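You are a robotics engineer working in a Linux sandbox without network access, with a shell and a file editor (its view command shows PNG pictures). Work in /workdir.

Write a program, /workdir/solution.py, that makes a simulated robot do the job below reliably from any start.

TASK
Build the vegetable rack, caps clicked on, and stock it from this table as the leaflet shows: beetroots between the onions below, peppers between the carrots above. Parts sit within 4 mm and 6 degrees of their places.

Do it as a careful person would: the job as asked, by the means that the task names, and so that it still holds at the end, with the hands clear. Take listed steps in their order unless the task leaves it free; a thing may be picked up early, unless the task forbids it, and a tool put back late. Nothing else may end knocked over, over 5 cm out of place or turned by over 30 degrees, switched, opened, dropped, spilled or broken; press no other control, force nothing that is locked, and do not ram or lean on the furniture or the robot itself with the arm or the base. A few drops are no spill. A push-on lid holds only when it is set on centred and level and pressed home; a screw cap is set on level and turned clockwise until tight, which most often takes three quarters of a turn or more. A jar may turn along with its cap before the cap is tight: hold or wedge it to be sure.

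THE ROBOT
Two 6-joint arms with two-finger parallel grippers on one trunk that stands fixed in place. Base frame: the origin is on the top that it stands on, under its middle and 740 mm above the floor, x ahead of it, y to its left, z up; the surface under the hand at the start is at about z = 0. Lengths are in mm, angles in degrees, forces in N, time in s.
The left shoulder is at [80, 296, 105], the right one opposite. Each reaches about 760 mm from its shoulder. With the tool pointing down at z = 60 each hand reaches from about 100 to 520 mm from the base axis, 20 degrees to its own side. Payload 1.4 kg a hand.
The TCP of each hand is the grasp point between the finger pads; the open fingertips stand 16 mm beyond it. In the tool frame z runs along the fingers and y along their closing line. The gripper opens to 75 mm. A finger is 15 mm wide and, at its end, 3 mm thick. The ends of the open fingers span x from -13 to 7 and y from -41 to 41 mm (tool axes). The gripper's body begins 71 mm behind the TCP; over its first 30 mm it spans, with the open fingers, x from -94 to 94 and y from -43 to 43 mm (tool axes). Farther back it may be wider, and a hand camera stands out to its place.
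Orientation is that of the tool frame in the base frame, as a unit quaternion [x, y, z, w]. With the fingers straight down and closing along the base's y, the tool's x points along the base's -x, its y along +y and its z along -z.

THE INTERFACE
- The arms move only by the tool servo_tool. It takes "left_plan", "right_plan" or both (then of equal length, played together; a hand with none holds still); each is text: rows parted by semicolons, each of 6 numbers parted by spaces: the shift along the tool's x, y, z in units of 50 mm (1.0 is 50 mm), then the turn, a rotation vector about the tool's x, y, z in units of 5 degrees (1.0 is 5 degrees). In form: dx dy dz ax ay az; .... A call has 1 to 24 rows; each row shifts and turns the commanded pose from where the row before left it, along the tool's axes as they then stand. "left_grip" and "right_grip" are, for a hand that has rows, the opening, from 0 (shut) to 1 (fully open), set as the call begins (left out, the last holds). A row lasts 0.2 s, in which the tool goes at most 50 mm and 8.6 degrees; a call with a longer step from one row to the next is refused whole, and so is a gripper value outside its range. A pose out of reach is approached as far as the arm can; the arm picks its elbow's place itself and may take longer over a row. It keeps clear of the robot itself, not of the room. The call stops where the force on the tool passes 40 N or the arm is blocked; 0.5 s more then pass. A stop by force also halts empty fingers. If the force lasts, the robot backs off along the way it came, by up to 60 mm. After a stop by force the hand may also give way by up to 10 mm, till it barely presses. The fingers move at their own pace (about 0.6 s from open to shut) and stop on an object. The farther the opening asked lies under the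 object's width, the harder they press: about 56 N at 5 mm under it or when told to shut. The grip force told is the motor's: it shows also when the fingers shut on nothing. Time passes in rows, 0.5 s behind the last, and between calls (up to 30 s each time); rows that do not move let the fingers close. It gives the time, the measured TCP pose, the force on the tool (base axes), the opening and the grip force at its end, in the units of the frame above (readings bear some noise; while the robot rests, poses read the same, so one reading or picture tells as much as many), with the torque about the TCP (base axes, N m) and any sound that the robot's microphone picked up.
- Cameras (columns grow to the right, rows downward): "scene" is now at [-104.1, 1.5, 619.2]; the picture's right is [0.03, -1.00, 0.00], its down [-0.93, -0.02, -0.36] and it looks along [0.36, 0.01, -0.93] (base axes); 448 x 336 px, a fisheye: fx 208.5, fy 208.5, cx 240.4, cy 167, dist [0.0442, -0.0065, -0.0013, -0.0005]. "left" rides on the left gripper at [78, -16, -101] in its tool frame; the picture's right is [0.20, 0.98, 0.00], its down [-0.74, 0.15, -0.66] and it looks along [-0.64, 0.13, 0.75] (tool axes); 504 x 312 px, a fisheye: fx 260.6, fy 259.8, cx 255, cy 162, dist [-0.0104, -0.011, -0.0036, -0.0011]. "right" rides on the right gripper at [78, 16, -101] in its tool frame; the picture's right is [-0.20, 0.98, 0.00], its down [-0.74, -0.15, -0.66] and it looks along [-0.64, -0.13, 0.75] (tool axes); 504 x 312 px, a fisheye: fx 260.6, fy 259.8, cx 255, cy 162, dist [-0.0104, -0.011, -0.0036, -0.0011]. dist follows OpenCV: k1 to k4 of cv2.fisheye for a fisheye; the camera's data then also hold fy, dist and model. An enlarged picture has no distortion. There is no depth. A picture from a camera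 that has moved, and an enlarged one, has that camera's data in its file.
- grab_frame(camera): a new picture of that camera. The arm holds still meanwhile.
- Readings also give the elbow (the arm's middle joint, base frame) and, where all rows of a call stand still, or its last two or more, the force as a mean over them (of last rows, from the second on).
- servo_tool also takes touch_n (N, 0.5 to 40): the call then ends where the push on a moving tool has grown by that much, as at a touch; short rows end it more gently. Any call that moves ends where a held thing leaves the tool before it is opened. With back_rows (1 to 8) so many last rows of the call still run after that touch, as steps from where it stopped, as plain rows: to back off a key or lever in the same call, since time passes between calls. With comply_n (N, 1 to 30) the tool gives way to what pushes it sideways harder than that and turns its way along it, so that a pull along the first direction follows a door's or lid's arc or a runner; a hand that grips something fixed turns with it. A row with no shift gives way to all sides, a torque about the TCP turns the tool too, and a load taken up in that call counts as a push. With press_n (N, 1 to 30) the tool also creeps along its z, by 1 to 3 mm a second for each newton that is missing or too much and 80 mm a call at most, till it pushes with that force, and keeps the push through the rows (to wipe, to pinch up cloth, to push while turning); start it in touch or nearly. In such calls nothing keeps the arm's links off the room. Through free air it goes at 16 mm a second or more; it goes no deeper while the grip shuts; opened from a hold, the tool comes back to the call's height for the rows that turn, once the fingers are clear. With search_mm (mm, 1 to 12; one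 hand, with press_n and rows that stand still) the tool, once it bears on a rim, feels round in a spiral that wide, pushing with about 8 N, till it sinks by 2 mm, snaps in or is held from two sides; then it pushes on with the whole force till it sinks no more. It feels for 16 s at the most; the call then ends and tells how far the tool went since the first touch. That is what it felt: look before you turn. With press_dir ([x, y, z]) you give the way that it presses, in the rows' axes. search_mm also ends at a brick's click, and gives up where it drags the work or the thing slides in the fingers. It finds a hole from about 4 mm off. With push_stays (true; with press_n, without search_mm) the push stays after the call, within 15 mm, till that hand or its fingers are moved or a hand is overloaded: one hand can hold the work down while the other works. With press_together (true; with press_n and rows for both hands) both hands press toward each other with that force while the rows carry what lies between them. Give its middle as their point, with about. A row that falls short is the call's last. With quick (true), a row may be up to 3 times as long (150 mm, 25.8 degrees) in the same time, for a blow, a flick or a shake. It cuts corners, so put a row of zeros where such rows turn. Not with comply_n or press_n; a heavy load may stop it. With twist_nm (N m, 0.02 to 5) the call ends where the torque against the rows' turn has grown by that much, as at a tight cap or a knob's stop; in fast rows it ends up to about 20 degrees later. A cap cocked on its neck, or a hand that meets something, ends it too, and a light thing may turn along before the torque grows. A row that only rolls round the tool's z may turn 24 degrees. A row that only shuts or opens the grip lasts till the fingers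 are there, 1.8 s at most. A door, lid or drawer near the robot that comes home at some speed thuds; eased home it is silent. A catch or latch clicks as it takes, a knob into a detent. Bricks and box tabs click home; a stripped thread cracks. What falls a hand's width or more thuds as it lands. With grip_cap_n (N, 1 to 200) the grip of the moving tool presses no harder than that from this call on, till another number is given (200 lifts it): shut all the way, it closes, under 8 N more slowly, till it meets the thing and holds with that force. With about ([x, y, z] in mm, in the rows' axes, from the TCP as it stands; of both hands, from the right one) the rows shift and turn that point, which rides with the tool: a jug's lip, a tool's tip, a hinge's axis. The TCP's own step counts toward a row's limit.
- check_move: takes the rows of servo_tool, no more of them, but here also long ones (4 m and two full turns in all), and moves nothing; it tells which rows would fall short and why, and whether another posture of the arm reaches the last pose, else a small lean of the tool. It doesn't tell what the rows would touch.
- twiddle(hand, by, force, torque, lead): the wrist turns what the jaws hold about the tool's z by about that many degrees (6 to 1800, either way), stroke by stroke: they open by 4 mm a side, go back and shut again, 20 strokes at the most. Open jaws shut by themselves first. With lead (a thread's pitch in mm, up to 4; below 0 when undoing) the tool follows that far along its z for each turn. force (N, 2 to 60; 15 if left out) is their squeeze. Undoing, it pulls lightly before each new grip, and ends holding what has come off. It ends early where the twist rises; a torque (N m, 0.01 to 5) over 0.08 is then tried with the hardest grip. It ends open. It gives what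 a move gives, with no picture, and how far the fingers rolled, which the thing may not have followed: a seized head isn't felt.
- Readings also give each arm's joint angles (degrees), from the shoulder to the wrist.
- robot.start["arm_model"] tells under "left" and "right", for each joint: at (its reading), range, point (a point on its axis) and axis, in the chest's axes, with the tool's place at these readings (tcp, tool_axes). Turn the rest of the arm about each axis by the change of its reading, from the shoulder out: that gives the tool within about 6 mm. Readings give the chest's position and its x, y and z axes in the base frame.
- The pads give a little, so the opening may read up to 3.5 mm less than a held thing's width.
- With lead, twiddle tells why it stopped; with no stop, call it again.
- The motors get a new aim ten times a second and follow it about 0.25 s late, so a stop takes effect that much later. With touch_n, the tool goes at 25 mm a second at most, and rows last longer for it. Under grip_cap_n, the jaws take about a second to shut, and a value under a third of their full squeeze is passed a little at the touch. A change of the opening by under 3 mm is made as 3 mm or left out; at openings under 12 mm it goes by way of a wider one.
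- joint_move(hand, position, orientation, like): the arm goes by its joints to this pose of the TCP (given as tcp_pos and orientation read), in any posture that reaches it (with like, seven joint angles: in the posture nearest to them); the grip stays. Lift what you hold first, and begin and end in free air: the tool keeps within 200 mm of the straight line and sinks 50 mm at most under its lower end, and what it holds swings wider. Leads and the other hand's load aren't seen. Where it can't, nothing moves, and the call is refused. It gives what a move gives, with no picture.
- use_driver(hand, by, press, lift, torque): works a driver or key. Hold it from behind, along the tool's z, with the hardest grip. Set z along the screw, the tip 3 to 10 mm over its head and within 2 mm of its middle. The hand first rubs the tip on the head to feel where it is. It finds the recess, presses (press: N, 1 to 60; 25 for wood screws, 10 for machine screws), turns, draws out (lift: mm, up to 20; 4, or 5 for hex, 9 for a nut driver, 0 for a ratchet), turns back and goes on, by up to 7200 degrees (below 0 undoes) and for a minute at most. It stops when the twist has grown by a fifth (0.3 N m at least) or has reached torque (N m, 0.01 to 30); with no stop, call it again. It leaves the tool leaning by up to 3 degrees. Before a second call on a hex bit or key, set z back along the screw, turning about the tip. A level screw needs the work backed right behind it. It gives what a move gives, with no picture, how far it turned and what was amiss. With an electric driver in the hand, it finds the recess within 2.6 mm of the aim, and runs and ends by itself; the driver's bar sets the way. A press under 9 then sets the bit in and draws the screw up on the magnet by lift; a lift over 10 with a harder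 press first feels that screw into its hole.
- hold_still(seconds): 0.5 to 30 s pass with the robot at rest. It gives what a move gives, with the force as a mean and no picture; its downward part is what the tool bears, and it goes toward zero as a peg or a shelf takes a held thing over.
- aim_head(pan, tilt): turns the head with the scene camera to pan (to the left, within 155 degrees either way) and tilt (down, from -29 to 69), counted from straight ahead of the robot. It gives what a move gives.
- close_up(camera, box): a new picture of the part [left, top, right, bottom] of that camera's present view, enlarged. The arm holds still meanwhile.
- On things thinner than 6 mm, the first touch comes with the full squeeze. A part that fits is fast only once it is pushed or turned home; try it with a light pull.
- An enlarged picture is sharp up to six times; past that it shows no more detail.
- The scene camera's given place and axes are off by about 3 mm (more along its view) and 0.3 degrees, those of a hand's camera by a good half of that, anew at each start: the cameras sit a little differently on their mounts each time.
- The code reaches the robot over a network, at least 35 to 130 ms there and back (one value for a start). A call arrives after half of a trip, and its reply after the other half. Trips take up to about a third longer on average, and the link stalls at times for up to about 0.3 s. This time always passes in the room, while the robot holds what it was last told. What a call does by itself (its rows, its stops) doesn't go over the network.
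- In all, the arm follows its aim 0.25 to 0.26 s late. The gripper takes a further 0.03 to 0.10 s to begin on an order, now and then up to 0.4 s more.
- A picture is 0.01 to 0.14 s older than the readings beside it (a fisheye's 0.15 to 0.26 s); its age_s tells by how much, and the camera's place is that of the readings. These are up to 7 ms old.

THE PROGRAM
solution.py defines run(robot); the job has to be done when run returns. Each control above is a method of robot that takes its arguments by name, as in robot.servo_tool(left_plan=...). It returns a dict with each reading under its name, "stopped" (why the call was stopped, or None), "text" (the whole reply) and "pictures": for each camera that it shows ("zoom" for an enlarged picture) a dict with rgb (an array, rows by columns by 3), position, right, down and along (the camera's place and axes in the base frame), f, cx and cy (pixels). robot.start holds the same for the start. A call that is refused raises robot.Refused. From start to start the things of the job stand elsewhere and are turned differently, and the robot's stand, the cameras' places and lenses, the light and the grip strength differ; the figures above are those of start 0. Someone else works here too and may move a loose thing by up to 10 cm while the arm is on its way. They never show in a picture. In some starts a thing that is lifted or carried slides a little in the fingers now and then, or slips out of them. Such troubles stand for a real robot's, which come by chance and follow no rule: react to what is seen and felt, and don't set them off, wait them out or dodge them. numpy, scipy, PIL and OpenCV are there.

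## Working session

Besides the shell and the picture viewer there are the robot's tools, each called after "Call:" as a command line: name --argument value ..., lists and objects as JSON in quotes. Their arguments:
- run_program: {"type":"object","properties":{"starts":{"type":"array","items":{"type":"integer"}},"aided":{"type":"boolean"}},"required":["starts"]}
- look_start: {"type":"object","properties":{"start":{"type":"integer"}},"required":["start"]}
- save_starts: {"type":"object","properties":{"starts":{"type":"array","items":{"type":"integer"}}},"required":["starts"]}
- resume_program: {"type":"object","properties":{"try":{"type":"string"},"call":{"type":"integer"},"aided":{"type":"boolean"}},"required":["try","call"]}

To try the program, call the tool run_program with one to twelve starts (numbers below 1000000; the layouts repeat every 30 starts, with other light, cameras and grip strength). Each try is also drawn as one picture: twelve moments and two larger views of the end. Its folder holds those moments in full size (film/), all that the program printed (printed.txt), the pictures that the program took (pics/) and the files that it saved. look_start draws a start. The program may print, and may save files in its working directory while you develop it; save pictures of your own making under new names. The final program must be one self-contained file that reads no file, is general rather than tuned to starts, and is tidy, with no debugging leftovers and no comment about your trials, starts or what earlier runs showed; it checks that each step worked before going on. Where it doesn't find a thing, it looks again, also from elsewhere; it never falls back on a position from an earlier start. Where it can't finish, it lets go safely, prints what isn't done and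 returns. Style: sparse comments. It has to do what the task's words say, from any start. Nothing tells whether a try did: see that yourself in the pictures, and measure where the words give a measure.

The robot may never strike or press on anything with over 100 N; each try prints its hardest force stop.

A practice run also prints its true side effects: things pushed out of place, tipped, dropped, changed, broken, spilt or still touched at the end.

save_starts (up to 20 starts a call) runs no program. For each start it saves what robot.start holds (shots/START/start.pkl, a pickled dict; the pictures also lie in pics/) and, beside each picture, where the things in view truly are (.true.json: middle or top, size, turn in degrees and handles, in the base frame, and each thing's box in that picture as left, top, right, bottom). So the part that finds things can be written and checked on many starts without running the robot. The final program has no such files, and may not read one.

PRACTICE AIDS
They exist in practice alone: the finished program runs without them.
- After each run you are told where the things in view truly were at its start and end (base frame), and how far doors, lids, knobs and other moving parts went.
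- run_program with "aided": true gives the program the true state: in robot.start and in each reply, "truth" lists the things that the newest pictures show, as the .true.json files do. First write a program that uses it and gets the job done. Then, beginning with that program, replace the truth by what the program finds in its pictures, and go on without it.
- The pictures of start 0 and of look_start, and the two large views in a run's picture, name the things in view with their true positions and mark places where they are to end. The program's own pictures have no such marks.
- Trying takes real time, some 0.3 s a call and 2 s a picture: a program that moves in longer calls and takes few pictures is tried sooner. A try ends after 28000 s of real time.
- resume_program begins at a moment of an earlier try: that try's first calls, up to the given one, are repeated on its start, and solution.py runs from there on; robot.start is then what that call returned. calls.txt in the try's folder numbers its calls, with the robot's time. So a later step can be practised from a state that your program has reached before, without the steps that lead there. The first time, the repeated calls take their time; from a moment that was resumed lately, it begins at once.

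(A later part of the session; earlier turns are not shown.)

```bash
cd /workdir; grep -v "route\|SNAP\|fit green\|fit yellow\|fit holder" runs/018_start2/log.txt | awk '/TAKE/{f=1} f' | grep -v "^\[[0-9]* [0-9]*s\]    \(green\|holder\|carrot\|onion\|beet\|pepper\|cap\|tray\|room\)" | cut -c1-170 | sed -n '1,75p'
```

```text
[48 68s] TAKE right post (248.6 74.0 6.0 h176.2 t0.0) -> (198.4 -221.6 12.0 h33.2 t0.0) slot cost 0.1 0.2 pitch 60 60 [63 13 89 49 88 -2] [ 28 -44 129  67  87  -4]
[52 84s]    fit post cam504 m0.98 (250.2 78.0 7.3 h176.2 t0.2) moved [ 1.6  3.9  1.3 -0.   0.2 -0. ] sd [1.7 1.9 2.2 0.3 0.2 0. ]
[53 86s]    slide z162 err [-0.5 -0.7  0.9  0.1 -0.2  0.1] F [ 1.2 -0.1  2.4] open 42.0
[54 88s]    slide z143 err [ 0.1 -1.2 -0.3  0.  -0.1  0. ] F [ 0.8 -0.2  0.8] open 42.0
[54 88s]    settle err [ 0.1 -1.2 -0.3  0.  -0.1  0. ] F [ 0.8 -0.2  0.8]
[56 90s]    fingers 0 -> 13.4 60.7
[57 92s]    slide z186 err [ 0.8  1.1 -0.5  0.  -0.  -0. ] F [-0.9 -3.4 -3.5] open 13.4
[61 97s]    learn right 7 miss [ 1.8  0.1  1.7 -0.1  0.5  0.2] tcp moved [0.1 0.2 0. ] left [ 1.6 -0.2  1.6 -0.1  0.4  0.2]
[62 97s]    fit post cam504 m0.94 (196.4 -222.2 77.6 h33.0 t0.8) moved [-7.4 -3.1 -2.5  0.   1.3 -0.1] sd [2.2 1.2 2.4 0.5 1.  1.5]
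[63 99s]    slide z201 err [-0.1 -1.8  0.4 -0.   0.1 -0.3] F [-0.1  2.1  2.6] open 13.4
[68 105s]    settle err [ 0.   0.2  1.3  0.1 -0.2  0. ] F [ 0.9 -0.2  2.9]
[69 105s]    fit post cam448 m1.00 (196.1 -223.6 68.3 h33.2 t0.3) moved [-3.  -2.3 -0.  -0.1 -0.  -0. ] sd [1.3 1.  2.4 0.4 0.5 1.5]
[69 105s]    aim (196.1 -223.6 68.3 h33.2 t0.3) TRUE ([191.0, -222.0, 161.0], array([-4.7,  1.7, -2.3]), -127.0, 0)
[70 107s]    settle err [-0.6 -0.6 -0.   0.  -0.  -0.2] F [-0.8  0.  -0.3]
[71 107s]    fit post cam448 m1.00 (198.3 -222.7 66.9 h33.1 t0.6) moved [ 0.3 -0.4 -0.1  0.  -0.5  0. ] sd [1.1 0.9 2.1 0.3 0.3 1.5]
[71 107s]    aim (198.3 -222.7 66.9 h33.1 t0.6) TRUE ([193.0, -221.0, 160.0], array([-4.4,  1.8, -1.9]), -127.0, 0)
[75 112s]    settle err [ 0.2 -0.3 -0.5 -0.1  0.1 -0.2] F [-1.   1.2 -4. ]
[76 115s]    slide z186 err [ 0.1 -0.6  0.9  0.1 -0.3  0.1] F [0.7 2.  2.4] open 13.4
[77 118s]    slide z166 err [-0.7 -0.1  2.3  0.2 -0.5  0. ] F [ 1.6 -0.2  2.1] open 13.4
[78 121s]    slide z146 err [-0.5 -0.9  2.4  0.3 -0.5 -0.2] F [0.6 1.7 2.8] open 13.4
[80 123s]    fingers 29.9 -> 30.4 0.1
[81 126s]    slide z205 err [ 1.2  0.6 -1.9 -0.   0.7  0.1] F [ 1.4  1.6 -2.3] open 30.4
[82 126s]    fit post cam448 m0.74 (199.0 -222.2 14.4 h33.0 t1.3) moved [-0.1 -0.2  0.  -1.1 -0.5  0. ] sd [0.8 0.6 2.7 0.4 0.5 0. ]
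[82 126s] PLACED post (199.0 -222.2 14.4 h33.0 t1.3) local [-0.5 -0.5  2.4] misfit 0.62 TRUE ([194.0, -220.0, 107.0], array([-3.4,  0.8, -2.3]), -128.0, 0)
[82 126s] TAKE right post (308.5 70.1 6.0 h176.2 t0.0) -> (298.4 -216.2 12.0 h23.2 t0.0) slot cost 0.0 0.1 pitch 65 65 [55 25 71 60 85 -9] [ 19 -18 116  59  88  -4]
[85 132s]    fit post cam504 m0.90 (308.3 73.2 6.6 h176.2 t0.5) moved [-0.2  3.1  0.6  0.2  0.5  0. ] sd [1.7 1.8 2.2 0.3 0.2 0. ]
[86 135s]    slide z165 err [-1.  -1.4  1.6  0.1 -0.1 -0. ] F [ 0.5 -0.4  1.3] open 42.4
[87 136s]    slide z145 err [ 0.5 -1.   1.6  0.1 -0.1 -0.1] F [ 0.7 -0.5  1. ] open 42.4
[87 136s]    settle err [ 0.5 -1.   1.6  0.1 -0.1 -0.1] F [ 0.7 -0.5  1. ]
[89 138s]    fingers 0 -> 13.4 60.4
[90 140s]    slide z190 err [ 0.5 -1.7  1.7  0.1 -0.2 -0. ] F [-3.6 -5.5 -3.9] open 13.5
[94 146s]    learn right 8 miss [ 1.9 -1.   2.6  0.3  0.7  0.4] tcp moved [-0.1  0.1  0. ] left [ 1.9 -1.1  2.6  0.3  0.7  0.3]
[95 146s]    fit post cam504 m1.00 (293.7 -215.0 76.9 h22.9 t2.2) moved [-8.8 -2.6 -1.4 -0.6  2.8 -0.3] sd [1.9 0.8 2.4 0.2 0.7 1.4]
[96 148s]    slide z205 err [-2.  -0.4  0.6 -0.   0.2 -0.1] F [2.4 1.3 2.2] open 13.4
[100 152s]    settle err [-0.  -0.3  0.   0.  -0.  -0.1] F [ 1.7 -0.2  1.7]
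[101 152s]    fit post cam448 m1.00 (297.1 -217.6 65.9 h23.2 t0.5) moved [-1.2 -1.3 -1.  -0.2 -0.4  0.1] sd [1.5 0.9 2.1 0.3 0.5 1.5]
[101 152s]    aim (297.1 -217.6 65.9 h23.2 t0.5) TRUE ([292.0, -216.0, 160.0], array([-4.5,  1.3, -0.9]), -137.0, 0)
[104 156s]    settle err [-0.4 -0.3  0.   0.1  0.   0. ] F [1.4 0.7 3.4]
[105 156s]    fit post cam448 m1.00 (299.9 -217.1 66.3 h23.3 t1.1) moved [ 2.2 -0.8 -0.7 -0.4 -1.   0.1] sd [1.5 0.9 2.1 0.3 0.5 1.5]
[105 156s]    aim (299.9 -217.1 66.3 h23.3 t1.1) TRUE ([294.0, -215.0, 161.0], array([-4.3,  1.5, -0.3]), -137.0, 1)
[109 161s]    settle err [-0.1  0.4  0.3  0.1 -0.1  0.1] F [ 1.5 -0.6  1.4]
[110 161s]    fit post cam448 m1.00 (297.6 -216.4 67.1 h23.3 t0.2) moved [-0.7 -0.9 -0.2 -0.2 -0.1 -0. ] sd [1.5 0.8 2.1 0.3 0.5 1.5]
[110 161s]    aim (297.6 -216.4 67.1 h23.3 t0.2) TRUE ([294.0, -215.0, 162.0], array([-3.4,  1.1, -0.1]), -137.0, 2)
[110 161s]    settle err [-0.9  0.1  0.1 -0.2 -0.1  0.1] F [ 1.5 -0.6  1.4]
[111 163s]    slide z192 err [-4.4 -2.6  9.8  0.2 -1.1 -0.2] F [-0.3  1.4  9.5] open 13.4
[113 165s]    fit post cam504 m0.97 (294.2 -215.5 73.6 h23.2 t1.0) moved [-7.9  0.3 -1.2  0.6  2.6 -0.1] sd [2.2 0.8 2.5 0.3 1.  1.5]
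[114 167s]    slide z207 err [ 0.3 -0.2 -1.2  0.1  0.3 -0.1] F [-0.6  0.6 -0.1] open 13.4
[114 167s]    settle err [ 0.3 -0.2 -1.2  0.1  0.3 -0.1] F [-0.6  0.6 -0.1]
[115 167s]    fit post cam448 m1.00 (296.6 -214.6 66.3 h23.1 t1.3) moved [-1.2  1.4  0.6  0.5  0.8 -0.1] sd [1.5 0.8 2.1 0.3 0.5 1.5]
[115 167s]    aim (296.6 -214.6 66.3 h23.1 t1.3) TRUE ([294.0, -214.0, 161.0], array([-4.5,  1.5, -0.3]), -137.0, 2)
[117 169s]    settle err [-1.1 -0.1  0.8  0.1 -0.2  0. ] F [ 2.1 -0.4  1.6]
[118 169s]    fit post cam448 m1.00 (298.4 -217.1 67.4 h23.3 t0.9) moved [ 0.7 -1.2 -0.3 -0.4 -0.6  0. ] sd [1.6 0.9 2.2 0.3 0.6 1.5]
[118 169s]    aim (298.4 -217.1 67.4 h23.3 t0.9) TRUE ([294.0, -215.0, 162.0], array([-3. ,  1.6, -0.4]), -137.0, 1)
[122 174s]    settle err [-0.4 -0.1  0.5  0.2 -0.   0.1] F [0.  0.1 0.6]
[123 176s]    slide z192 err [ 0.8 -1.2  1.1 -0.2 -0.2 -0.1] F [3.  0.6 2.3] open 13.4
[124 180s]    slide z172 err [ 0.5 -0.4  1.9 -0.  -0.4  0. ] F [2.6 0.8 2.5] open 13.4
[125 183s]    slide z152 err [-0.7 -1.6  6.5  0.1 -1.  -0.1] F [2.  0.5 5.1] open 13.4
[127 186s]    fit post cam504 m0.99 (297.2 -215.3 77.0 h23.3 t0.4) moved [-4.   1.   1.5  0.5  2.  -0. ] sd [2.2 0.8 2.4 0.3 1.  1.5]
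[128 188s]    slide z207 err [-1.4 -1.2 -0.3  0.1  0.1 -0.2] F [-0.9  0.7  1.2] open 13.4
[133 194s]    settle err [-0.4 -0.3 -0.1 -0.   0.  -0. ] F [ 1.9 -0.4  1.7]
[134 194s]    fit post cam448 m1.00 (296.7 -215.7 68.2 h23.2 t0.8) moved [-1.1  0.8  1.3  0.4  0.7 -0. ] sd [1.5 0.9 2.2 0.3 0.6 1.5]
[134 194s]    aim (296.7 -215.7 68.2 h23.2 t0.8) TRUE ([294.0, -215.0, 161.0], array([-3.9,  1.2, -2.2]), -138.0, 2)
[136 196s]    settle err [-0.6 -0.1 -0.7 -0.1 -0.2  0.2] F [-0.2 -0.8  1.7]
[137 196s]    fit post cam448 m1.00 (298.1 -216.7 66.1 h23.3 t0.4) moved [-0.1 -0.2 -0.1 -0.  -0.1 -0.1] sd [1.5 0.8 2.1 0.3 0.5 1.5]
[137 196s]    aim (298.1 -216.7 66.1 h23.3 t0.4) TRUE ([294.0, -215.0, 160.0], array([-3.5,  1.4, -1.1]), -138.0, 1)
[141 201s]    settle err [ 0.  -0.6  0.2  0.  -0.1 -0.1] F [ 0.3 -0.1 -1.1]
[142 204s]    slide z190 err [ 0.2 -1.5  1.4 -0.3 -0.4 -0. ] F [ 3.  -0.2  2.6] open 13.4
[143 207s]    slide z170 err [-0.3 -1.7  0.8 -0.2 -0.6 -0.2] F [2.5 0.8 1.4] open 13.4
[144 210s]    slide z150 err [ 0.  -1.1  1.5 -0.3 -0.4 -0.1] F [ 2.1 -0.4  4.5] open 13.4
[146 212s]    fingers 29.9 -> 30.4 0.1
[147 215s]    slide z211 err [ 0.2 -0.6  0.2  0.4 -0.2  0. ] F [-1.2  1.1 -2.4] open 30.4
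[148 215s]    fit post cam448 m0.72 (297.6 -216.6 17.3 h23.1 t1.3) moved [ 0.  -0.6  3.8 -0.4 -0.7  0. ] sd [0.9 0.6 2.2 0.3 0.7 0. ]
[148 215s] SETBACK the post doesn't sit right
[148 215s] RECOVER
[155 222s]    fit post cam448 m0.79 (198.5 -222.8 15.6 h33.2 t1.6) moved [ 0.2  0.   1.3 -0.2 -0.2  0. ] sd [0.8 0.6 2.6 0.3 0.4 0. ]
```

```bash
cd /workdir; python3 - <<'EOF'
import cv2
a=[cv2.imread(f'runs/018_start2/{f}') for f in ('f148_post.jpg','f137_post.jpg')]
cv2.imwrite('tmp/a.png',cv2.hconcat(a))
EOF
ls runs/018_start2/pics | grep -c png; ls runs/018_start2/pics | grep "14[0-9]_"
```

```text
112
140_zoom.json
140_zoom.png
```

View /workdir/tmp/a.png

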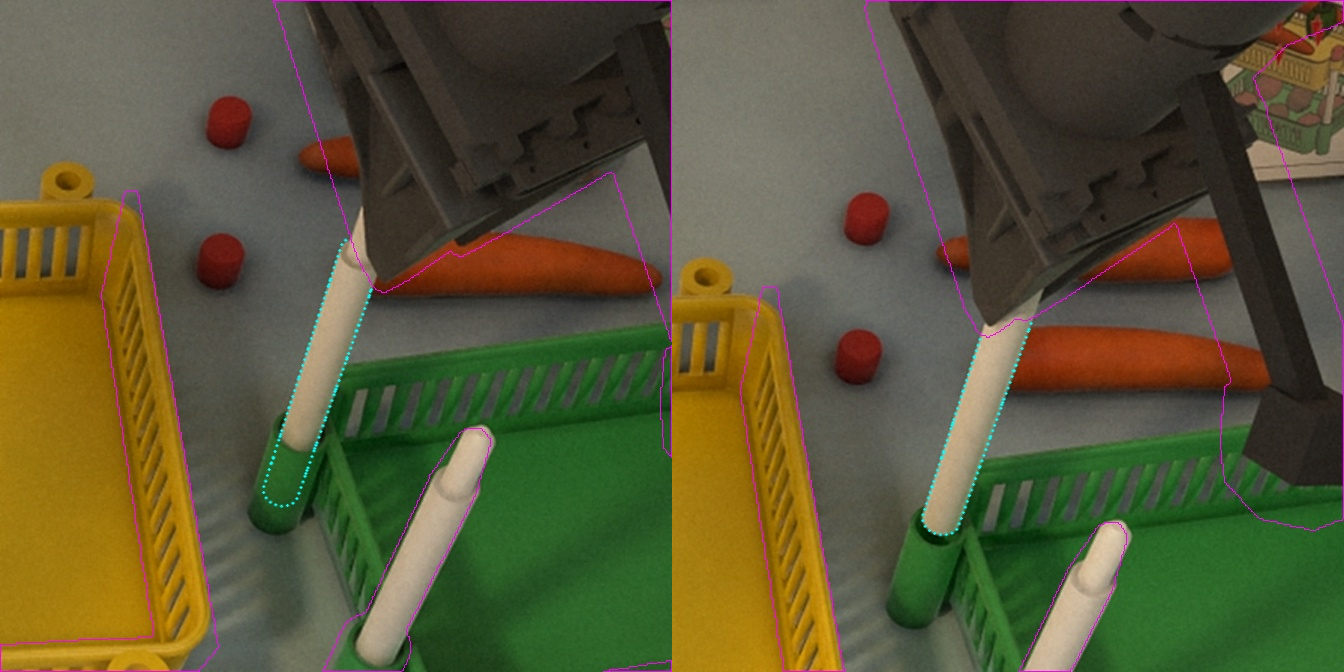

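```bash
cd /workdir; grep "fit green cam448" runs/018_start2/log.txt | cut -c1-80 | awk 'NR>6' | head -12; grep -v "route\|SNAP\|fit green\|fit yellow\|fit holder" runs/018_start0/log.txt | grep -v "^\[[0-9]* [0-9]*s\]    \(green\|holder\|carrot\|onion\|beet\|pepper\|cap\|tray\|room\|yellow\|post\)" | grep "TAKE\|PLACED\|SETB\|aim\|slide z1[4-9]" | cut -c1-170 | sed -n '1,70p'
```

```text
[152 222s]    fit green cam448 m0.83 (255.0 -345.7 -0.0 h93.3 t0.0) moved [-0.4 
[172 250s]    fit green cam448 m0.86 (254.8 -345.7 -0.0 h93.3 t0.0) moved [-0.3 
[219 315s]    fit green cam448 m0.67 (237.6 -360.7 -0.0 h102.1 t0.0) moved [-17.
[241 344s]    fit green cam448 m0.60 (237.7 -360.6 -0.0 h102.1 t0.0) moved [ 0.1
[285 406s]    fit green cam448 m0.70 (237.8 -360.7 -0.1 h102.1 t0.0) moved [ 0.1
[310 439s]    fit green cam448 m0.79 (237.8 -360.8 -0.1 h102.1 t0.0) moved [ 0. 
[18 19s] TAKE right cap (409.6 -174.5 0.0 h0.0 t0.0) -> (160.0 90.0 0.0 h180.0 t0.0) SPOT cost 1.8 9.6 pitch 80 80 [19 25 97 48 92  9] [  77   32   87   64   80 -103]
[47 71s]    slide z19 err [-1.7 -1.4 -0.5  0.1 -0.1 -0. ] F [0.8 0.3 1.6] open 42.1
[60 96s]    slide z18 err [-0.9 -0.8  0.2 -0.  -0.   0.2] F [0.7 0.  1.8] open 21.4
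[64 101s] PLACED cap (158.8 87.5 -0.0 h-0.0 t0.0) local LOOSE misfit -1.00 TRUE None
[64 101s] TAKE right carrot (418.3 -57.3 13.5 h-102.9 t86.0) -> (160.0 -30.0 13.5 h-90.0 t86.0) SPOT cost 4.2 13.9 pitch 79 80 [ 33  42  70  64  79 -42] [ 70   7 120  43 
[68 113s] TAKE left post (227.5 349.8 6.0 h178.4 t0.0) -> (334.7 -214.8 12.0 h-62.6 t0.0) slot cost 1.1 2.6 pitch 40 40 [  9 -57 145  53 124  35] [62 35 70 25 89 -1]
[98 173s]    slide z148 err [-1.  -0.4  1.3 -0.3 -0.3 -0.3] F [ 0.8 -4.   2.3] open 42.1
[102 179s]    slide z170 err [ 2.   0.2 -0.4  0.  -0.   0.2] F [-0.6  0.7 -3.5] open 12.9
[109 192s]    slide z181 err [ 0.6 -0.7 -1.6  0.1 -0.  -0.1] F [-0.1  1.  -0.1] open 12.9
[112 194s]    aim (331.4 -206.3 64.4 h-62.3 t0.9) TRUE ([331.0, -205.0, 157.0], array([-1.4,  2.4, -2.4]), 168.0, 0)
[118 204s]    aim (335.3 -216.3 67.8 h-62.5 t0.4) TRUE ([333.0, -213.0, 162.0], array([-1.9,  2.9, -0.8]), 168.0, 1)
[124 210s]    aim (336.1 -216.8 69.3 h-62.5 t0.5) TRUE ([333.0, -213.0, 164.0], array([-2.5,  3.1, -0.3]), 168.0, 1)
[127 215s]    slide z169 err [ 0.1 -1.5 -2.9  0.3 -0.1  0. ] F [ 3.1 -7.3  2.3] open 12.9
[128 218s]    slide z149 err [ 0.2 -1.3 -1.2  0.1 -0.2  0.1] F [ 2.8 -7.4  2.6] open 12.9
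[132 227s]    slide z184 err [-1.   0.5  2.6 -0.4  0.   0.1] F [-3.5  6.8 -2.9] open 12.9
[134 228s]    aim (334.1 -213.1 68.2 h-62.6 t0.6) TRUE ([332.0, -211.0, 164.0], array([-1.7,  2.9,  0.8]), 167.0, 1)
[140 235s]    aim (332.5 -214.6 63.6 h-62.6 t1.1) TRUE ([331.0, -213.0, 159.0], array([-3.1,  2.7,  0.4]), 167.0, 0)
[144 239s]    aim (334.2 -214.4 67.3 h-62.8 t0.3) TRUE ([332.0, -211.0, 161.0], array([-2.6,  3.4, -1.3]), 167.0, 1)
[145 242s]    slide z170 err [-1.1 -0.7 -1.4  0.   0.1 -0.1] F [ 3.7 -5.9  2.6] open 12.9
[146 246s]    slide z150 err [-0.4 -0.  -1.6 -0.1  0.2 -0. ] F [-0.3  0.1 -0.6] open 12.9
[150 256s]    slide z185 err [-0.1 -0.2 -2.9  0.2  0.1 -0.1] F [ 0.4 -1.4  2.9] open 12.9
[154 262s]    aim (336.3 -213.3 66.1 h-62.6 t1.1) TRUE ([334.0, -212.0, 161.0], array([-0.5,  1.4, -0.1]), 167.0, 1)
[160 269s]    aim (333.4 -217.0 69.1 h-62.8 t0.5) TRUE ([332.0, -214.0, 165.0], array([-2.2,  3.1,  0.9]), 167.0, 0)
[163 272s]    aim (334.7 -214.9 64.9 h-62.7 t0.2) TRUE ([333.0, -213.0, 160.0], array([-1.6,  2.3,  0.1]), 167.0, 0)
[169 281s]    slide z171 err [ 0.3 -0.3 -2.8  0.4 -0.   0.2] F [ 2.8 -6.1  1.1] open 12.9
[170 285s]    slide z151 err [ 0.2 -0.3 -4.1  0.5  0.1  0.1] F [ 2.8 -6.2  1.7] open 12.9
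[174 293s]    slide z172 err [ 1.7 -3.5 -2.4 -0.2 -0.1 -0.1] F [ 5.4 -9.   2.4] open 29.6
[175 293s] SETBACK the post doesn't sit right
[187 300s] TAKE left post (287.4 348.1 6.0 h178.4 t0.0) -> (233.8 -209.1 12.0 h-52.7 t0.0) slot cost 0.4 0.8 pitch 45 45 [-15 -44 140  40  85  -5] [ 76  29  74  34 106  1
[191 312s]    slide z143 err [-0.2 -1.6 -2.8 -0.2  0.7  0.1] F [-0.2  2.   2.8] open 41.7
[196 320s]    slide z173 err [ 1.7 -0.7 -1.5 -0.   0.2 -0.2] F [-1.9  0.2 -3.5] open 13.7
[204 336s]    slide z190 err [ 1.1 -1.  -4.   0.5  0.1 -0. ] F [ 0.8 -7.2  4. ] open 13.7
[209 342s]    aim (234.6 -211.4 68.1 h-52.9 t0.6) TRUE ([232.0, -208.0, 166.0], array([-1.9,  2.8,  2.9]), -153.0, 0)
[215 348s]    aim (233.3 -210.0 63.4 h-52.9 t0.1) TRUE ([231.0, -207.0, 162.0], array([-2.4,  3.1,  3.6]), -153.0, 0)
[219 353s]    aim (234.8 -209.3 66.0 h-52.8 t1.0) TRUE ([232.0, -206.0, 165.0], array([-1.4,  2.5,  4. ]), -153.0, 0)
[225 364s]    slide z176 err [ 1.7 -2.7 -3.4  0.3 -0.3  0.1] F [ 1.  -6.6  1.8] open 13.3
[226 367s]    slide z156 err [ 1.7 -2.1 -2.6  0.1 -0.4  0.2] F [ 0.4 -6.6  2.4] open 13.3
[230 375s]    slide z181 err [ 1.8 -1.7 -3.2  0.   0.   0.1] F [ 2.  -4.9  2.4] open 29.2
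[231 375s] PLACED post (235.7 -211.2 10.5 h-52.6 t0.4) local [-2.1 -2.  -1.4] misfit 0.81 TRUE ([234.0, -208.0, 107.0], array([-1.1,  3.3,  1.5]), -153.0, 0)
[231 375s] TAKE left post (407.4 344.7 6.0 h178.4 t0.0) -> (246.0 43.7 12.0 h-52.8 t0.0) slot cost 0.0 0.0 pitch 70 70 [-8  6 94 60 90  1] [55 -1 99 61 90  2]
[236 386s]    slide z167 err [ 0.9  0.3 -2.  -0.   0.1  0.2] F [ 1.2 -1.   1.5] open 42.5
[237 388s]    slide z146 err [ 0.2 -0.1 -1.9  0.   0.2  0.2] F [0.5 0.1 1.3] open 42.5
[240 392s]    slide z188 err [ 1.1 -0.7 -1.5 -0.   0.  -0.1] F [-4.2 -0.5 -2.9] open 13.3
[250 404s]    aim (248.1 44.3 66.9 h-52.9 t0.9) TRUE ([246.0, 45.0, 162.0], array([-0.7,  1.5,  0.1]), -153.0, 0)
[252 406s]    aim (245.5 42.8 65.6 h-52.8 t0.3) TRUE ([244.0, 44.0, 162.0], array([-1.9,  1.1,  1.4]), -153.0, 1)
[255 411s]    slide z190 err [ 1.  -0.4 -1.2  0.3 -0.2  0. ] F [ 1.3 -2.9  2.5] open 13.7
[256 414s]    slide z170 err [ 1.2 -0.4 -1.5  0.1 -0.   0.1] F [ 2.3 -2.6  1.5] open 13.7
[257 418s]    slide z150 err [ 0.8 -0.1 -0.1 -0.  -0.2  0. ] F [ 1.5 -3.1  1.7] open 13.7
[261 422s] PLACED post (247.3 43.8 13.0 h-52.7 t1.0) local [ 0.2 -1.3  0.9] misfit 0.41 TRUE ([245.0, 45.0, 107.0], array([-0.5,  1.5, -1. ]), -153.0, 0)
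[261 422s] TAKE left post (347.4 346.4 6.0 h178.4 t0.0) -> (345.8 38.8 12.0 h-42.8 t0.0) slot cost 0.0 0.0 pitch 70 70 [-10  -7 106  61  89  -1] [43 15 82 64 90  0]
[266 432s]    slide z167 err [ 1.2 -0.5 -1.8 -0.2  0.4 -0. ] F [ 0.1 -0.6  2.4] open 42.5
[267 433s]    slide z146 err [ 1.1 -0.5 -3.4 -0.2  0.4 -0. ] F [ 1.3 -0.2  0.9] open 42.5
[272 441s]    slide z192 err [ 1.5 -0.3 -2.   0.  -0.2 -0.1] F [-3.1  0.4 -4.6] open 13.7
[279 448s]    aim (350.9 38.8 65.2 h-42.6 t1.8) TRUE ([347.0, 40.0, 163.0], array([-0.9,  1.6,  2.8]), -142.0, 1)
[282 451s]    aim (346.0 37.4 65.4 h-42.6 t0.3) TRUE ([344.0, 39.0, 164.0], array([-2.5,  1.5,  3.6]), -143.0, 2)
[285 454s]    aim (345.5 39.2 64.8 h-42.8 t0.3) TRUE ([343.0, 40.0, 164.0], array([-2.1,  1. ,  4.2]), -143.0, 2)
[291 463s]    slide z197 err [-1.2  1.3  5.2 -0.4 -0.5  0. ] F [ 5.3 -5.8  7.9] open 13.7
[292 466s]    slide z177 err [-4.5  3.9 23.7 -1.6 -1.9  0.1] F [ 0.  -0.5 12.8] open 13.7
[298 473s]    aim (345.7 39.3 65.6 h-42.8 t0.1) TRUE ([344.0, 40.0, 165.0], array([-1.6,  0.8,  4.4]), -143.0, 3)
[299 476s]    slide z197 err [-1.8  1.6  4.8 -0.2 -0.3 -0. ] F [ 2.8 -3.3  5.4] open 13.7
[300 479s]    slide z177 err [-5.4  4.7 23.7 -1.7 -1.9  0.1] F [ 0.2 -0.6 12.7] open 13.7
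[307 487s]    aim (346.3 38.9 66.0 h-42.8 t0.2) TRUE ([344.0, 40.0, 166.0], array([-2.1,  1.3,  5. ]), -143.0, 3)
[313 496s]    slide z197 err [ 0.3  0.5  4.4 -0.3 -0.3 -0.1] F [ 4.  -3.3  7. ] open 13.7
[314 499s]    slide z177 err [-3.9  4.  23.1 -2.  -2.2 -0.1] F [ 0.5  0.  10.8] open 13.7
[321 506s]    aim (346.7 38.5 65.3 h-42.8 t0.5) TRUE ([344.0, 40.0, 167.0], array([-1.9,  1.6,  6.7]), -144.0, 3)
[327 516s]    slide z199 err [-1.7  1.7  2.9 -0.1 -0.1  0. ] F [ 2.9 -2.6  6. ] open 13.7
[328 519s]    slide z179 err [-5.1  4.7 22.2 -1.7 -1.9 -0. ] F [ 1.5 -0.8 11.9] open 13.7
[329 522s] SETBACK the post doesn't go home
[355 548s]    aim (345.8 40.1 63.7 h-42.8 t0.5) TRUE ([344.0, 41.0, 166.0], array([-1.4,  1.6,  7.3]), -144.0, 4)
[357 550s]    aim (346.5 38.4 67.2 h-42.8 t0.4) TRUE ([344.0, 40.0, 170.0], array([-1.8,  1.6,  7.8]), -144.0, 4)
```

```bash
cd /workdir; grep -v "route\|SNAP\|fit holder" runs/018_start2/log.txt | grep -v "^\[[0-9]* [0-9]*s\]    \(green\|holder\|carrot\|onion\|beet\|pepper\|cap\|tray\|room\|yellow\|post\)" | awk -F'[][ ]' '$2>=160 && $2<=322' | grep -v "settle\|fit post cam504" | cut -c1-165 | sed -n '1,85p'
```

```text
[160 222s] TAKE right post (368.3 65.9 6.0 h176.3 t0.0) -> (312.3 -469.1 12.0 h-36.7 t0.0) slot cost 0.1 0.1 pitch 60 60 [51 28 69 55 97 14] [-34 -12 113  50  92   2
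[164 234s]    slide z160 err [-1.4 -1.2  1.7  0.2 -0.2 -0.2] F [-1.3  0.7  1.7] open 42.4
[165 235s]    slide z140 err [-2.3 -1.9  0.6 -0.3  0.1  0.1] F [-0.8 -0.2  1.4] open 42.4
[168 239s]    fingers 0 -> 13.6 60.3
[169 241s]    slide z186 err [-0.6 -0.8  2.3  0.2 -0.2  0. ] F [-3.9 -5.  -4.6] open 13.6
[172 250s]    fit green cam448 m0.86 (254.8 -345.7 -0.0 h93.3 t0.0) moved [-0.3  0.  -0.  -0.   0.  -0. ] sd [0.5 0.5 0.1 0.  0.  0.1]
[175 251s]    slide z203 err [-0.6  0.2  0.5  0.2  0.3  0.1] F [ 3.  -1.1  2.7] open 13.6
[177 253s]    fit post cam448 m1.00 (313.1 -471.3 67.7 h-36.8 t0.5) moved [ 1.8 -1.8  0.9 -0.6 -0.3  0. ] sd [2.  2.3 2.7 1.1 1.  1.5]
[177 253s]    aim (313.1 -471.3 67.7 h-36.8 t0.5) TRUE ([310.0, -470.0, 161.0], array([-2.7,  0.5, -1.7]), -167.0, 1)
[183 259s]    fit post cam448 m1.00 (311.7 -470.0 68.0 h-36.6 t0.6) moved [-0.6 -1.   0.3 -0.3 -0.3  0. ] sd [2.1 2.4 2.8 1.2 1.1 1.5]
[183 259s]    aim (311.7 -470.0 68.0 h-36.6 t0.6) TRUE ([309.0, -469.0, 161.0], array([-2. ,  0.5, -2. ]), -167.0, 1)
[186 264s]    slide z187 err [-0.6 -0.9  0.7  0.1  0.1 -0.1] F [ 2.2 -0.6  2.1] open 13.6
[187 268s]    slide z167 err [-1.   0.2  4.6 -0.1 -0.1 -0. ] F [ 1.5 -0.5  4.3] open 13.6
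[188 271s]    slide z147 err [-2.4  0.4  7.3 -0.4 -0.8 -0.1] F [0.3 0.7 5.1] open 13.6
[191 276s]    slide z202 err [ 0.6 -2.4 -0.7 -0.3  0.5 -0. ] F [ 2.9 -1.  -1.1] open 13.6
[197 282s]    fit post cam448 m0.17 (311.2 -471.1 66.8 h-36.7 t0.4) moved [-0.1 -0.4  0.  -0.1  0.  -0. ] sd [4.8 5.4 3.1 2.1 2.  1.5]
[197 282s]    aim (311.3 -470.7 66.8 h-36.7 t0.3) TRUE ([309.0, -471.0, 159.0], array([-2.6, -0.6, -2.8]), -167.0, 1)
[203 288s]    fit post cam448 m0.20 (315.1 -475.3 68.6 h-36.8 t2.1) moved [ 3.4 -5.1  1.8 -1.7 -1.1 -0. ] sd [2.9 3.2 2.6 1.5 1.6 1.5]
[203 288s]    aim (311.7 -470.2 66.8 h-36.8 t0.2) TRUE ([310.0, -471.0, 159.0], array([-2. , -1.1, -2.8]), -168.0, 1)
[209 296s]    slide z187 err [-0.3 -2.6 -1.3 -0.2  0.3 -0.1] F [ 3.2 -1.4 -0.6] open 13.6
[210 300s]    slide z167 err [ 0.2 -2.   0.1 -0.3  0.2  0. ] F [ 2.2 -2.1 -0.4] open 13.6
[211 303s]    slide z147 err [-0.6 -2.3  3.2 -0.6 -0.3 -0.1] F [ 3.6 -2.7  1.4] open 13.5
[213 305s]    fingers 30.0 -> 29.5 0.1
[214 308s]    slide z207 err [-1.1  0.4  0.5  0.1  0.   0.1] F [ 0.9 -0.1 -3.6] open 29.5
[215 308s]    fit post cam448 m0.88 (312.0 -472.4 17.8 h-36.8 t0.4) moved [ 0.6  0.3  2.5  0.2  0.1 -0. ] sd [0.7 0.8 2.1 0.8 0.7 0. ]
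[215 308s] SETBACK the post doesn't sit right
[215 308s] RECOVER
[219 315s]    fit green cam448 m0.67 (237.6 -360.7 -0.0 h102.1 t0.0) moved [-17.1 -15.   -0.   -0.    0.    8.8] sd [0.4 0.5 0.1 0.  0.  0.1]
[220 315s]    fit yellow cam448 m0.85 (323.0 -86.7 -0.1 h176.7 t0.0) moved [ 0.2  0.1 -0.   0.  -0.  -0. ] sd [0.5 0.4 0.1 0.  0.  0. ]
[222 315s]    fit post cam448 m0.79 (162.9 -248.0 16.7 h42.0 t1.8) moved [-0.1 -0.2  1.2 -0.5  0.1 -0. ] sd [0.7 0.7 2.4 0.3 0.3 0. ]
[223 315s]    fit post cam448 m0.75 (260.1 -226.4 11.8 h102.1 t0.3) moved [ 0.1  0.1 -0.1 -0.2 -0.2 -0. ] sd [0.8 0.6 2.2 0.3 0.4 0. ]
[228 315s] TAKE right post (428.2 62.0 6.0 h176.3 t0.0) -> (215.3 -494.9 12.0 h-57.9 t0.0) slot cost 0.9 0.9 pitch 35 35 [ 44  17 104   5  88  -1] [-47 -48 149  25  
[231 325s]    slide z128 err [-3.  -2.3  0.  -0.3  0.1  0. ] F [-3.1 -4.5 -1.1] open 41.5
[232 327s]    slide z115 err [-2.5 -2.  -0.  -0.3  0.1  0.1] F [-3.3 -3.9 -1.2] open 41.5
[236 331s]    fingers 0 -> 13.3 60.2
[237 334s]    slide z162 err [-0.6 -1.2 -2.3 -0.3  0.2 -0. ] F [ 0.5  0.1 -2.4] open 13.3
[241 344s]    fit green cam448 m0.60 (237.7 -360.6 -0.0 h102.1 t0.0) moved [ 0.1  0.1 -0.   0.   0.  -0. ] sd [0.5 0.5 0.1 0.  0.  0.1]
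[244 346s]    slide z175 err [-1.8  0.3  1.8  0.1 -0.3  0.1] F [0.8 0.2 2.6] open 13.3
[247 348s]    fit post cam448 m0.00 (215.6 -494.8 67.9 h-57.9 t0.1) moved [0. 0. 0. 0. 0. 0.] sd [4.4 5.8 3.1 2.7 2.1 1.5]
[247 348s]    aim (215.6 -494.8 67.9 h-57.9 t0.1) TRUE ([209.0, -489.0, 157.0], array([-6.7,  5.7, -5.9]), 163.0, 1)
[248 351s]    slide z160 err [-0.6 -2.5  5.8 -1.  -0.8 -0.3] F [1.8 1.1 1.9] open 13.3
[249 355s]    slide z140 err [ 0.6 -1.9  6.6 -1.2 -0.8  0. ] F [ 0.2 -2.8  2.1] open 13.3
[252 359s]    slide z175 err [-1.8 -0.2  2.8 -0.4 -0.1 -0.2] F [-0.2 -0.1 -0.4] open 13.3
[255 362s]    fit post cam448 m0.00 (215.4 -494.9 67.5 h-57.8 t0.0) moved [0. 0. 0. 0. 0. 0.] sd [4.4 5.8 3.1 2.7 2.  1.5]
[255 362s]    aim (215.4 -494.9 67.5 h-57.8 t0.0) TRUE ([209.0, -490.0, 157.0], array([-6.4,  5. , -5.5]), 163.0, 1)
[256 364s]    slide z160 err [-0.3 -2.2  6.5 -0.7 -0.6 -0.2] F [ 2.  -0.7  1.1] open 13.3
[259 368s]    slide z175 err [-0.4  0.1  4.2 -0.5 -0.4 -0.1] F [-1.7 -1.5  0.4] open 13.3
[261 369s]    fit post cam448 m0.00 (215.0 -495.1 67.7 h-57.9 t0.3) moved [0. 0. 0. 0. 0. 0.] sd [4.4 5.8 3.1 2.7 2.1 1.5]
[261 369s]    aim (215.0 -495.1 67.7 h-57.9 t0.3) TRUE ([210.0, -490.0, 157.0], array([-5.3,  5.4, -5.7]), 163.0, 1)
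[265 375s]    slide z160 err [ 0.5 -1.7  7.2 -1.1 -1.  -0. ] F [ 1.5 -0.6  2.6] open 13.3
[268 378s]    slide z175 err [-0.2  0.4  2.3 -0.3 -0.1  0. ] F [-0.2 -1.3  2.7] open 13.3
[270 380s]    fit post cam448 m0.00 (215.9 -494.7 67.5 h-57.8 t0.1) moved [0. 0. 0. 0. 0. 0.] sd [4.4 5.8 3.1 2.7 2.  1.5]
[270 380s]    aim (215.9 -494.7 67.5 h-57.8 t0.1) TRUE ([210.0, -489.0, 157.0], array([-5.9,  5.8, -5.5]), 163.0, 1)
[275 388s]    slide z160 err [-1.2 -1.4  3.2 -0.7 -0.1 -0.2] F [ 1.4 -1.6  3.1] open 13.3
[276 391s]    slide z140 err [-1.2 -1.6  4.7 -0.6 -0.2 -0.3] F [ 0.3 -0.2  1.4] open 13.3
[277 394s]    slide z120 err [-0.5 -1.3  5.2 -0.7 -0.3 -0.1] F [-1.   0.   4.1] open 13.3
[279 396s]    fingers 29.8 -> 29.3 0.2
[280 399s]    slide z162 err [-0.4 -0.7  1.8 -0.3 -0.5  0.2] F [-0.8 -1.2 -3.2] open 29.3
[281 399s]    fit post cam448 m0.00 (218.1 -498.6 17.3 h-58.0 t0.8) moved [0. 0. 0. 0. 0. 0.] sd [1.  1.  4.  1.2 1.2 0. ]
[281 399s] SETBACK the post doesn't sit right
[281 399s] RECOVER
[285 406s]    fit green cam448 m0.70 (237.8 -360.7 -0.1 h102.1 t0.0) moved [ 0.1 -0.1 -0.  -0.   0.   0.1] sd [0.4 0.5 0.1 0.  0.  0.1]
[286 406s]    fit yellow cam448 m0.86 (322.9 -86.9 -0.1 h176.7 t0.0) moved [-0.1 -0.1 -0.   0.  -0.  -0. ] sd [0.5 0.4 0.1 0.  0.  0. ]
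[288 406s]    fit post cam448 m0.80 (163.0 -248.1 17.1 h42.0 t1.9) moved [-0.  -0.   0.3 -0.1 -0.1  0. ] sd [0.7 0.7 2.3 0.3 0.3 0. ]
[289 406s]    fit post cam448 m0.77 (260.0 -226.5 12.2 h102.1 t0.6) moved [-0.1 -0.2  0.4 -0.2 -0.3 -0. ] sd [0.8 0.6 2.2 0.3 0.4 0. ]
[290 406s]    fit post cam448 m0.98 (313.3 -473.8 11.6 h102.1 t0.7) moved [ 0.   0.1 -0.4 -0.6 -0.4 -0. ] sd [0.7 0.8 2.  0.6 0.5 0. ]
[296 406s] TAKE right yellow (322.9 -86.9 -0.1 h176.7 t0.0) -> (237.8 -360.6 128.1 h102.1 t0.0) slot cost 2.1 2.7 pitch 59 60 [ 54 -17 139  30  78 -31] [ 28 -39 120 
[299 417s]    fit yellow cam504 m0.84 (321.7 -85.1 -0.1 h176.8 t0.0) moved [-1.2  1.7 -0.   0.   0.   0.1] sd [1.2 1.5 0.1 0.  0.  0.3]
[300 419s]    slide z73 err [-0.1 -0.6  0.3 -0.2  0.1 -0.1] F [ 0.4 -0.5  2.3] open 34.3
[301 421s]    slide z50 err [ 0.1 -2.  -0.1 -0.2  0.1 -0.2] F [-0.3  1.1  1.7] open 34.3
[305 425s]    fingers 0 -> 2.9 59.5
[306 427s]    slide z90 err [ 0.2 -0.9  1.  -0.  -0.  -0.2] F [ 0.4  0.7 -3.8] open 2.9
[310 439s]    fit green cam448 m0.79 (237.8 -360.8 -0.1 h102.1 t0.0) moved [ 0.  -0.1 -0.  -0.   0.  -0. ] sd [0.4 0.4 0.1 0.  0.  0.1]
[312 439s]    fit yellow cam504 m0.96 (240.4 -362.1 176.0 h102.8 t1.3) moved [-0.2  0.6 -1.   0.7 -0.4 -0. ] sd [0.7 0.5 0.7 0.1 0.2 0.1]
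[313 441s]    slide z213 err [-0.4 -1.   2.1 -0.2 -0.2  0. ] F [-0.7 -0.7  1.2] open 2.9
[316 443s]    fit yellow cam448 m0.00 (237.4 -361.0 163.6 h102.1 t0.2) moved [0. 0. 0. 0. 0. 0.] sd [1.5 1.3 1.1 0.2 0.3 0.2]
[316 443s]    aim (237.4 -361.0 163.6 h102.1 t0.2) TRUE ([233.0, -358.0, 194.0], array([-4.5,  3.1, -0.6]), 102.0, 1)
[317 446s]    slide z198 err [-1.3 -1.5  2.5  0.1 -0.6  0.1] F [ 1.5 -1.2  1.3] open 2.9
[318 449s]    slide z178 err [-1.   0.3  3.1  0.  -0.2  0. ] F [ 2.1 -0.6  0.9] open 2.9
[320 450s]    fingers 23.4 -> 23.9 0.1
[321 453s]    slide z246 err [ 0.1 -0.6  1.2 -0.2  0.2  0.2] F [-0.5 -1.5 -3.2] open 23.9
[322 453s]    fit yellow cam448 m0.79 (236.7 -359.3 128.3 h102.2 t0.3) moved [-0.4  1.  -2.9  0.2  0.4  0.1] sd [0.8 0.9 1.2 0.2 0.2 0.1]
[322 453s] PLACED yellow (236.7 -359.3 128.3 h102.2 t0.3) local [1.6 0.9 0.2] misfit 0.46 TRUE ([234.0, -359.0, 157.0], array([-2.8,  0.4, -2.3]), 102.0, 0)
[322 453s] TAKE left cap (435.6 -220.7 0.0 h0.0 t0.0) -> (280.0 -90.0 0.0 h-60.0 t0.0) SPOT cost 5.4 11.6 pitch 45 45 [55 58 51 26 93  3] [ 61  16 122  -2  91   1]
[322 453s] SETBACK the left hand can't get its bearings
```

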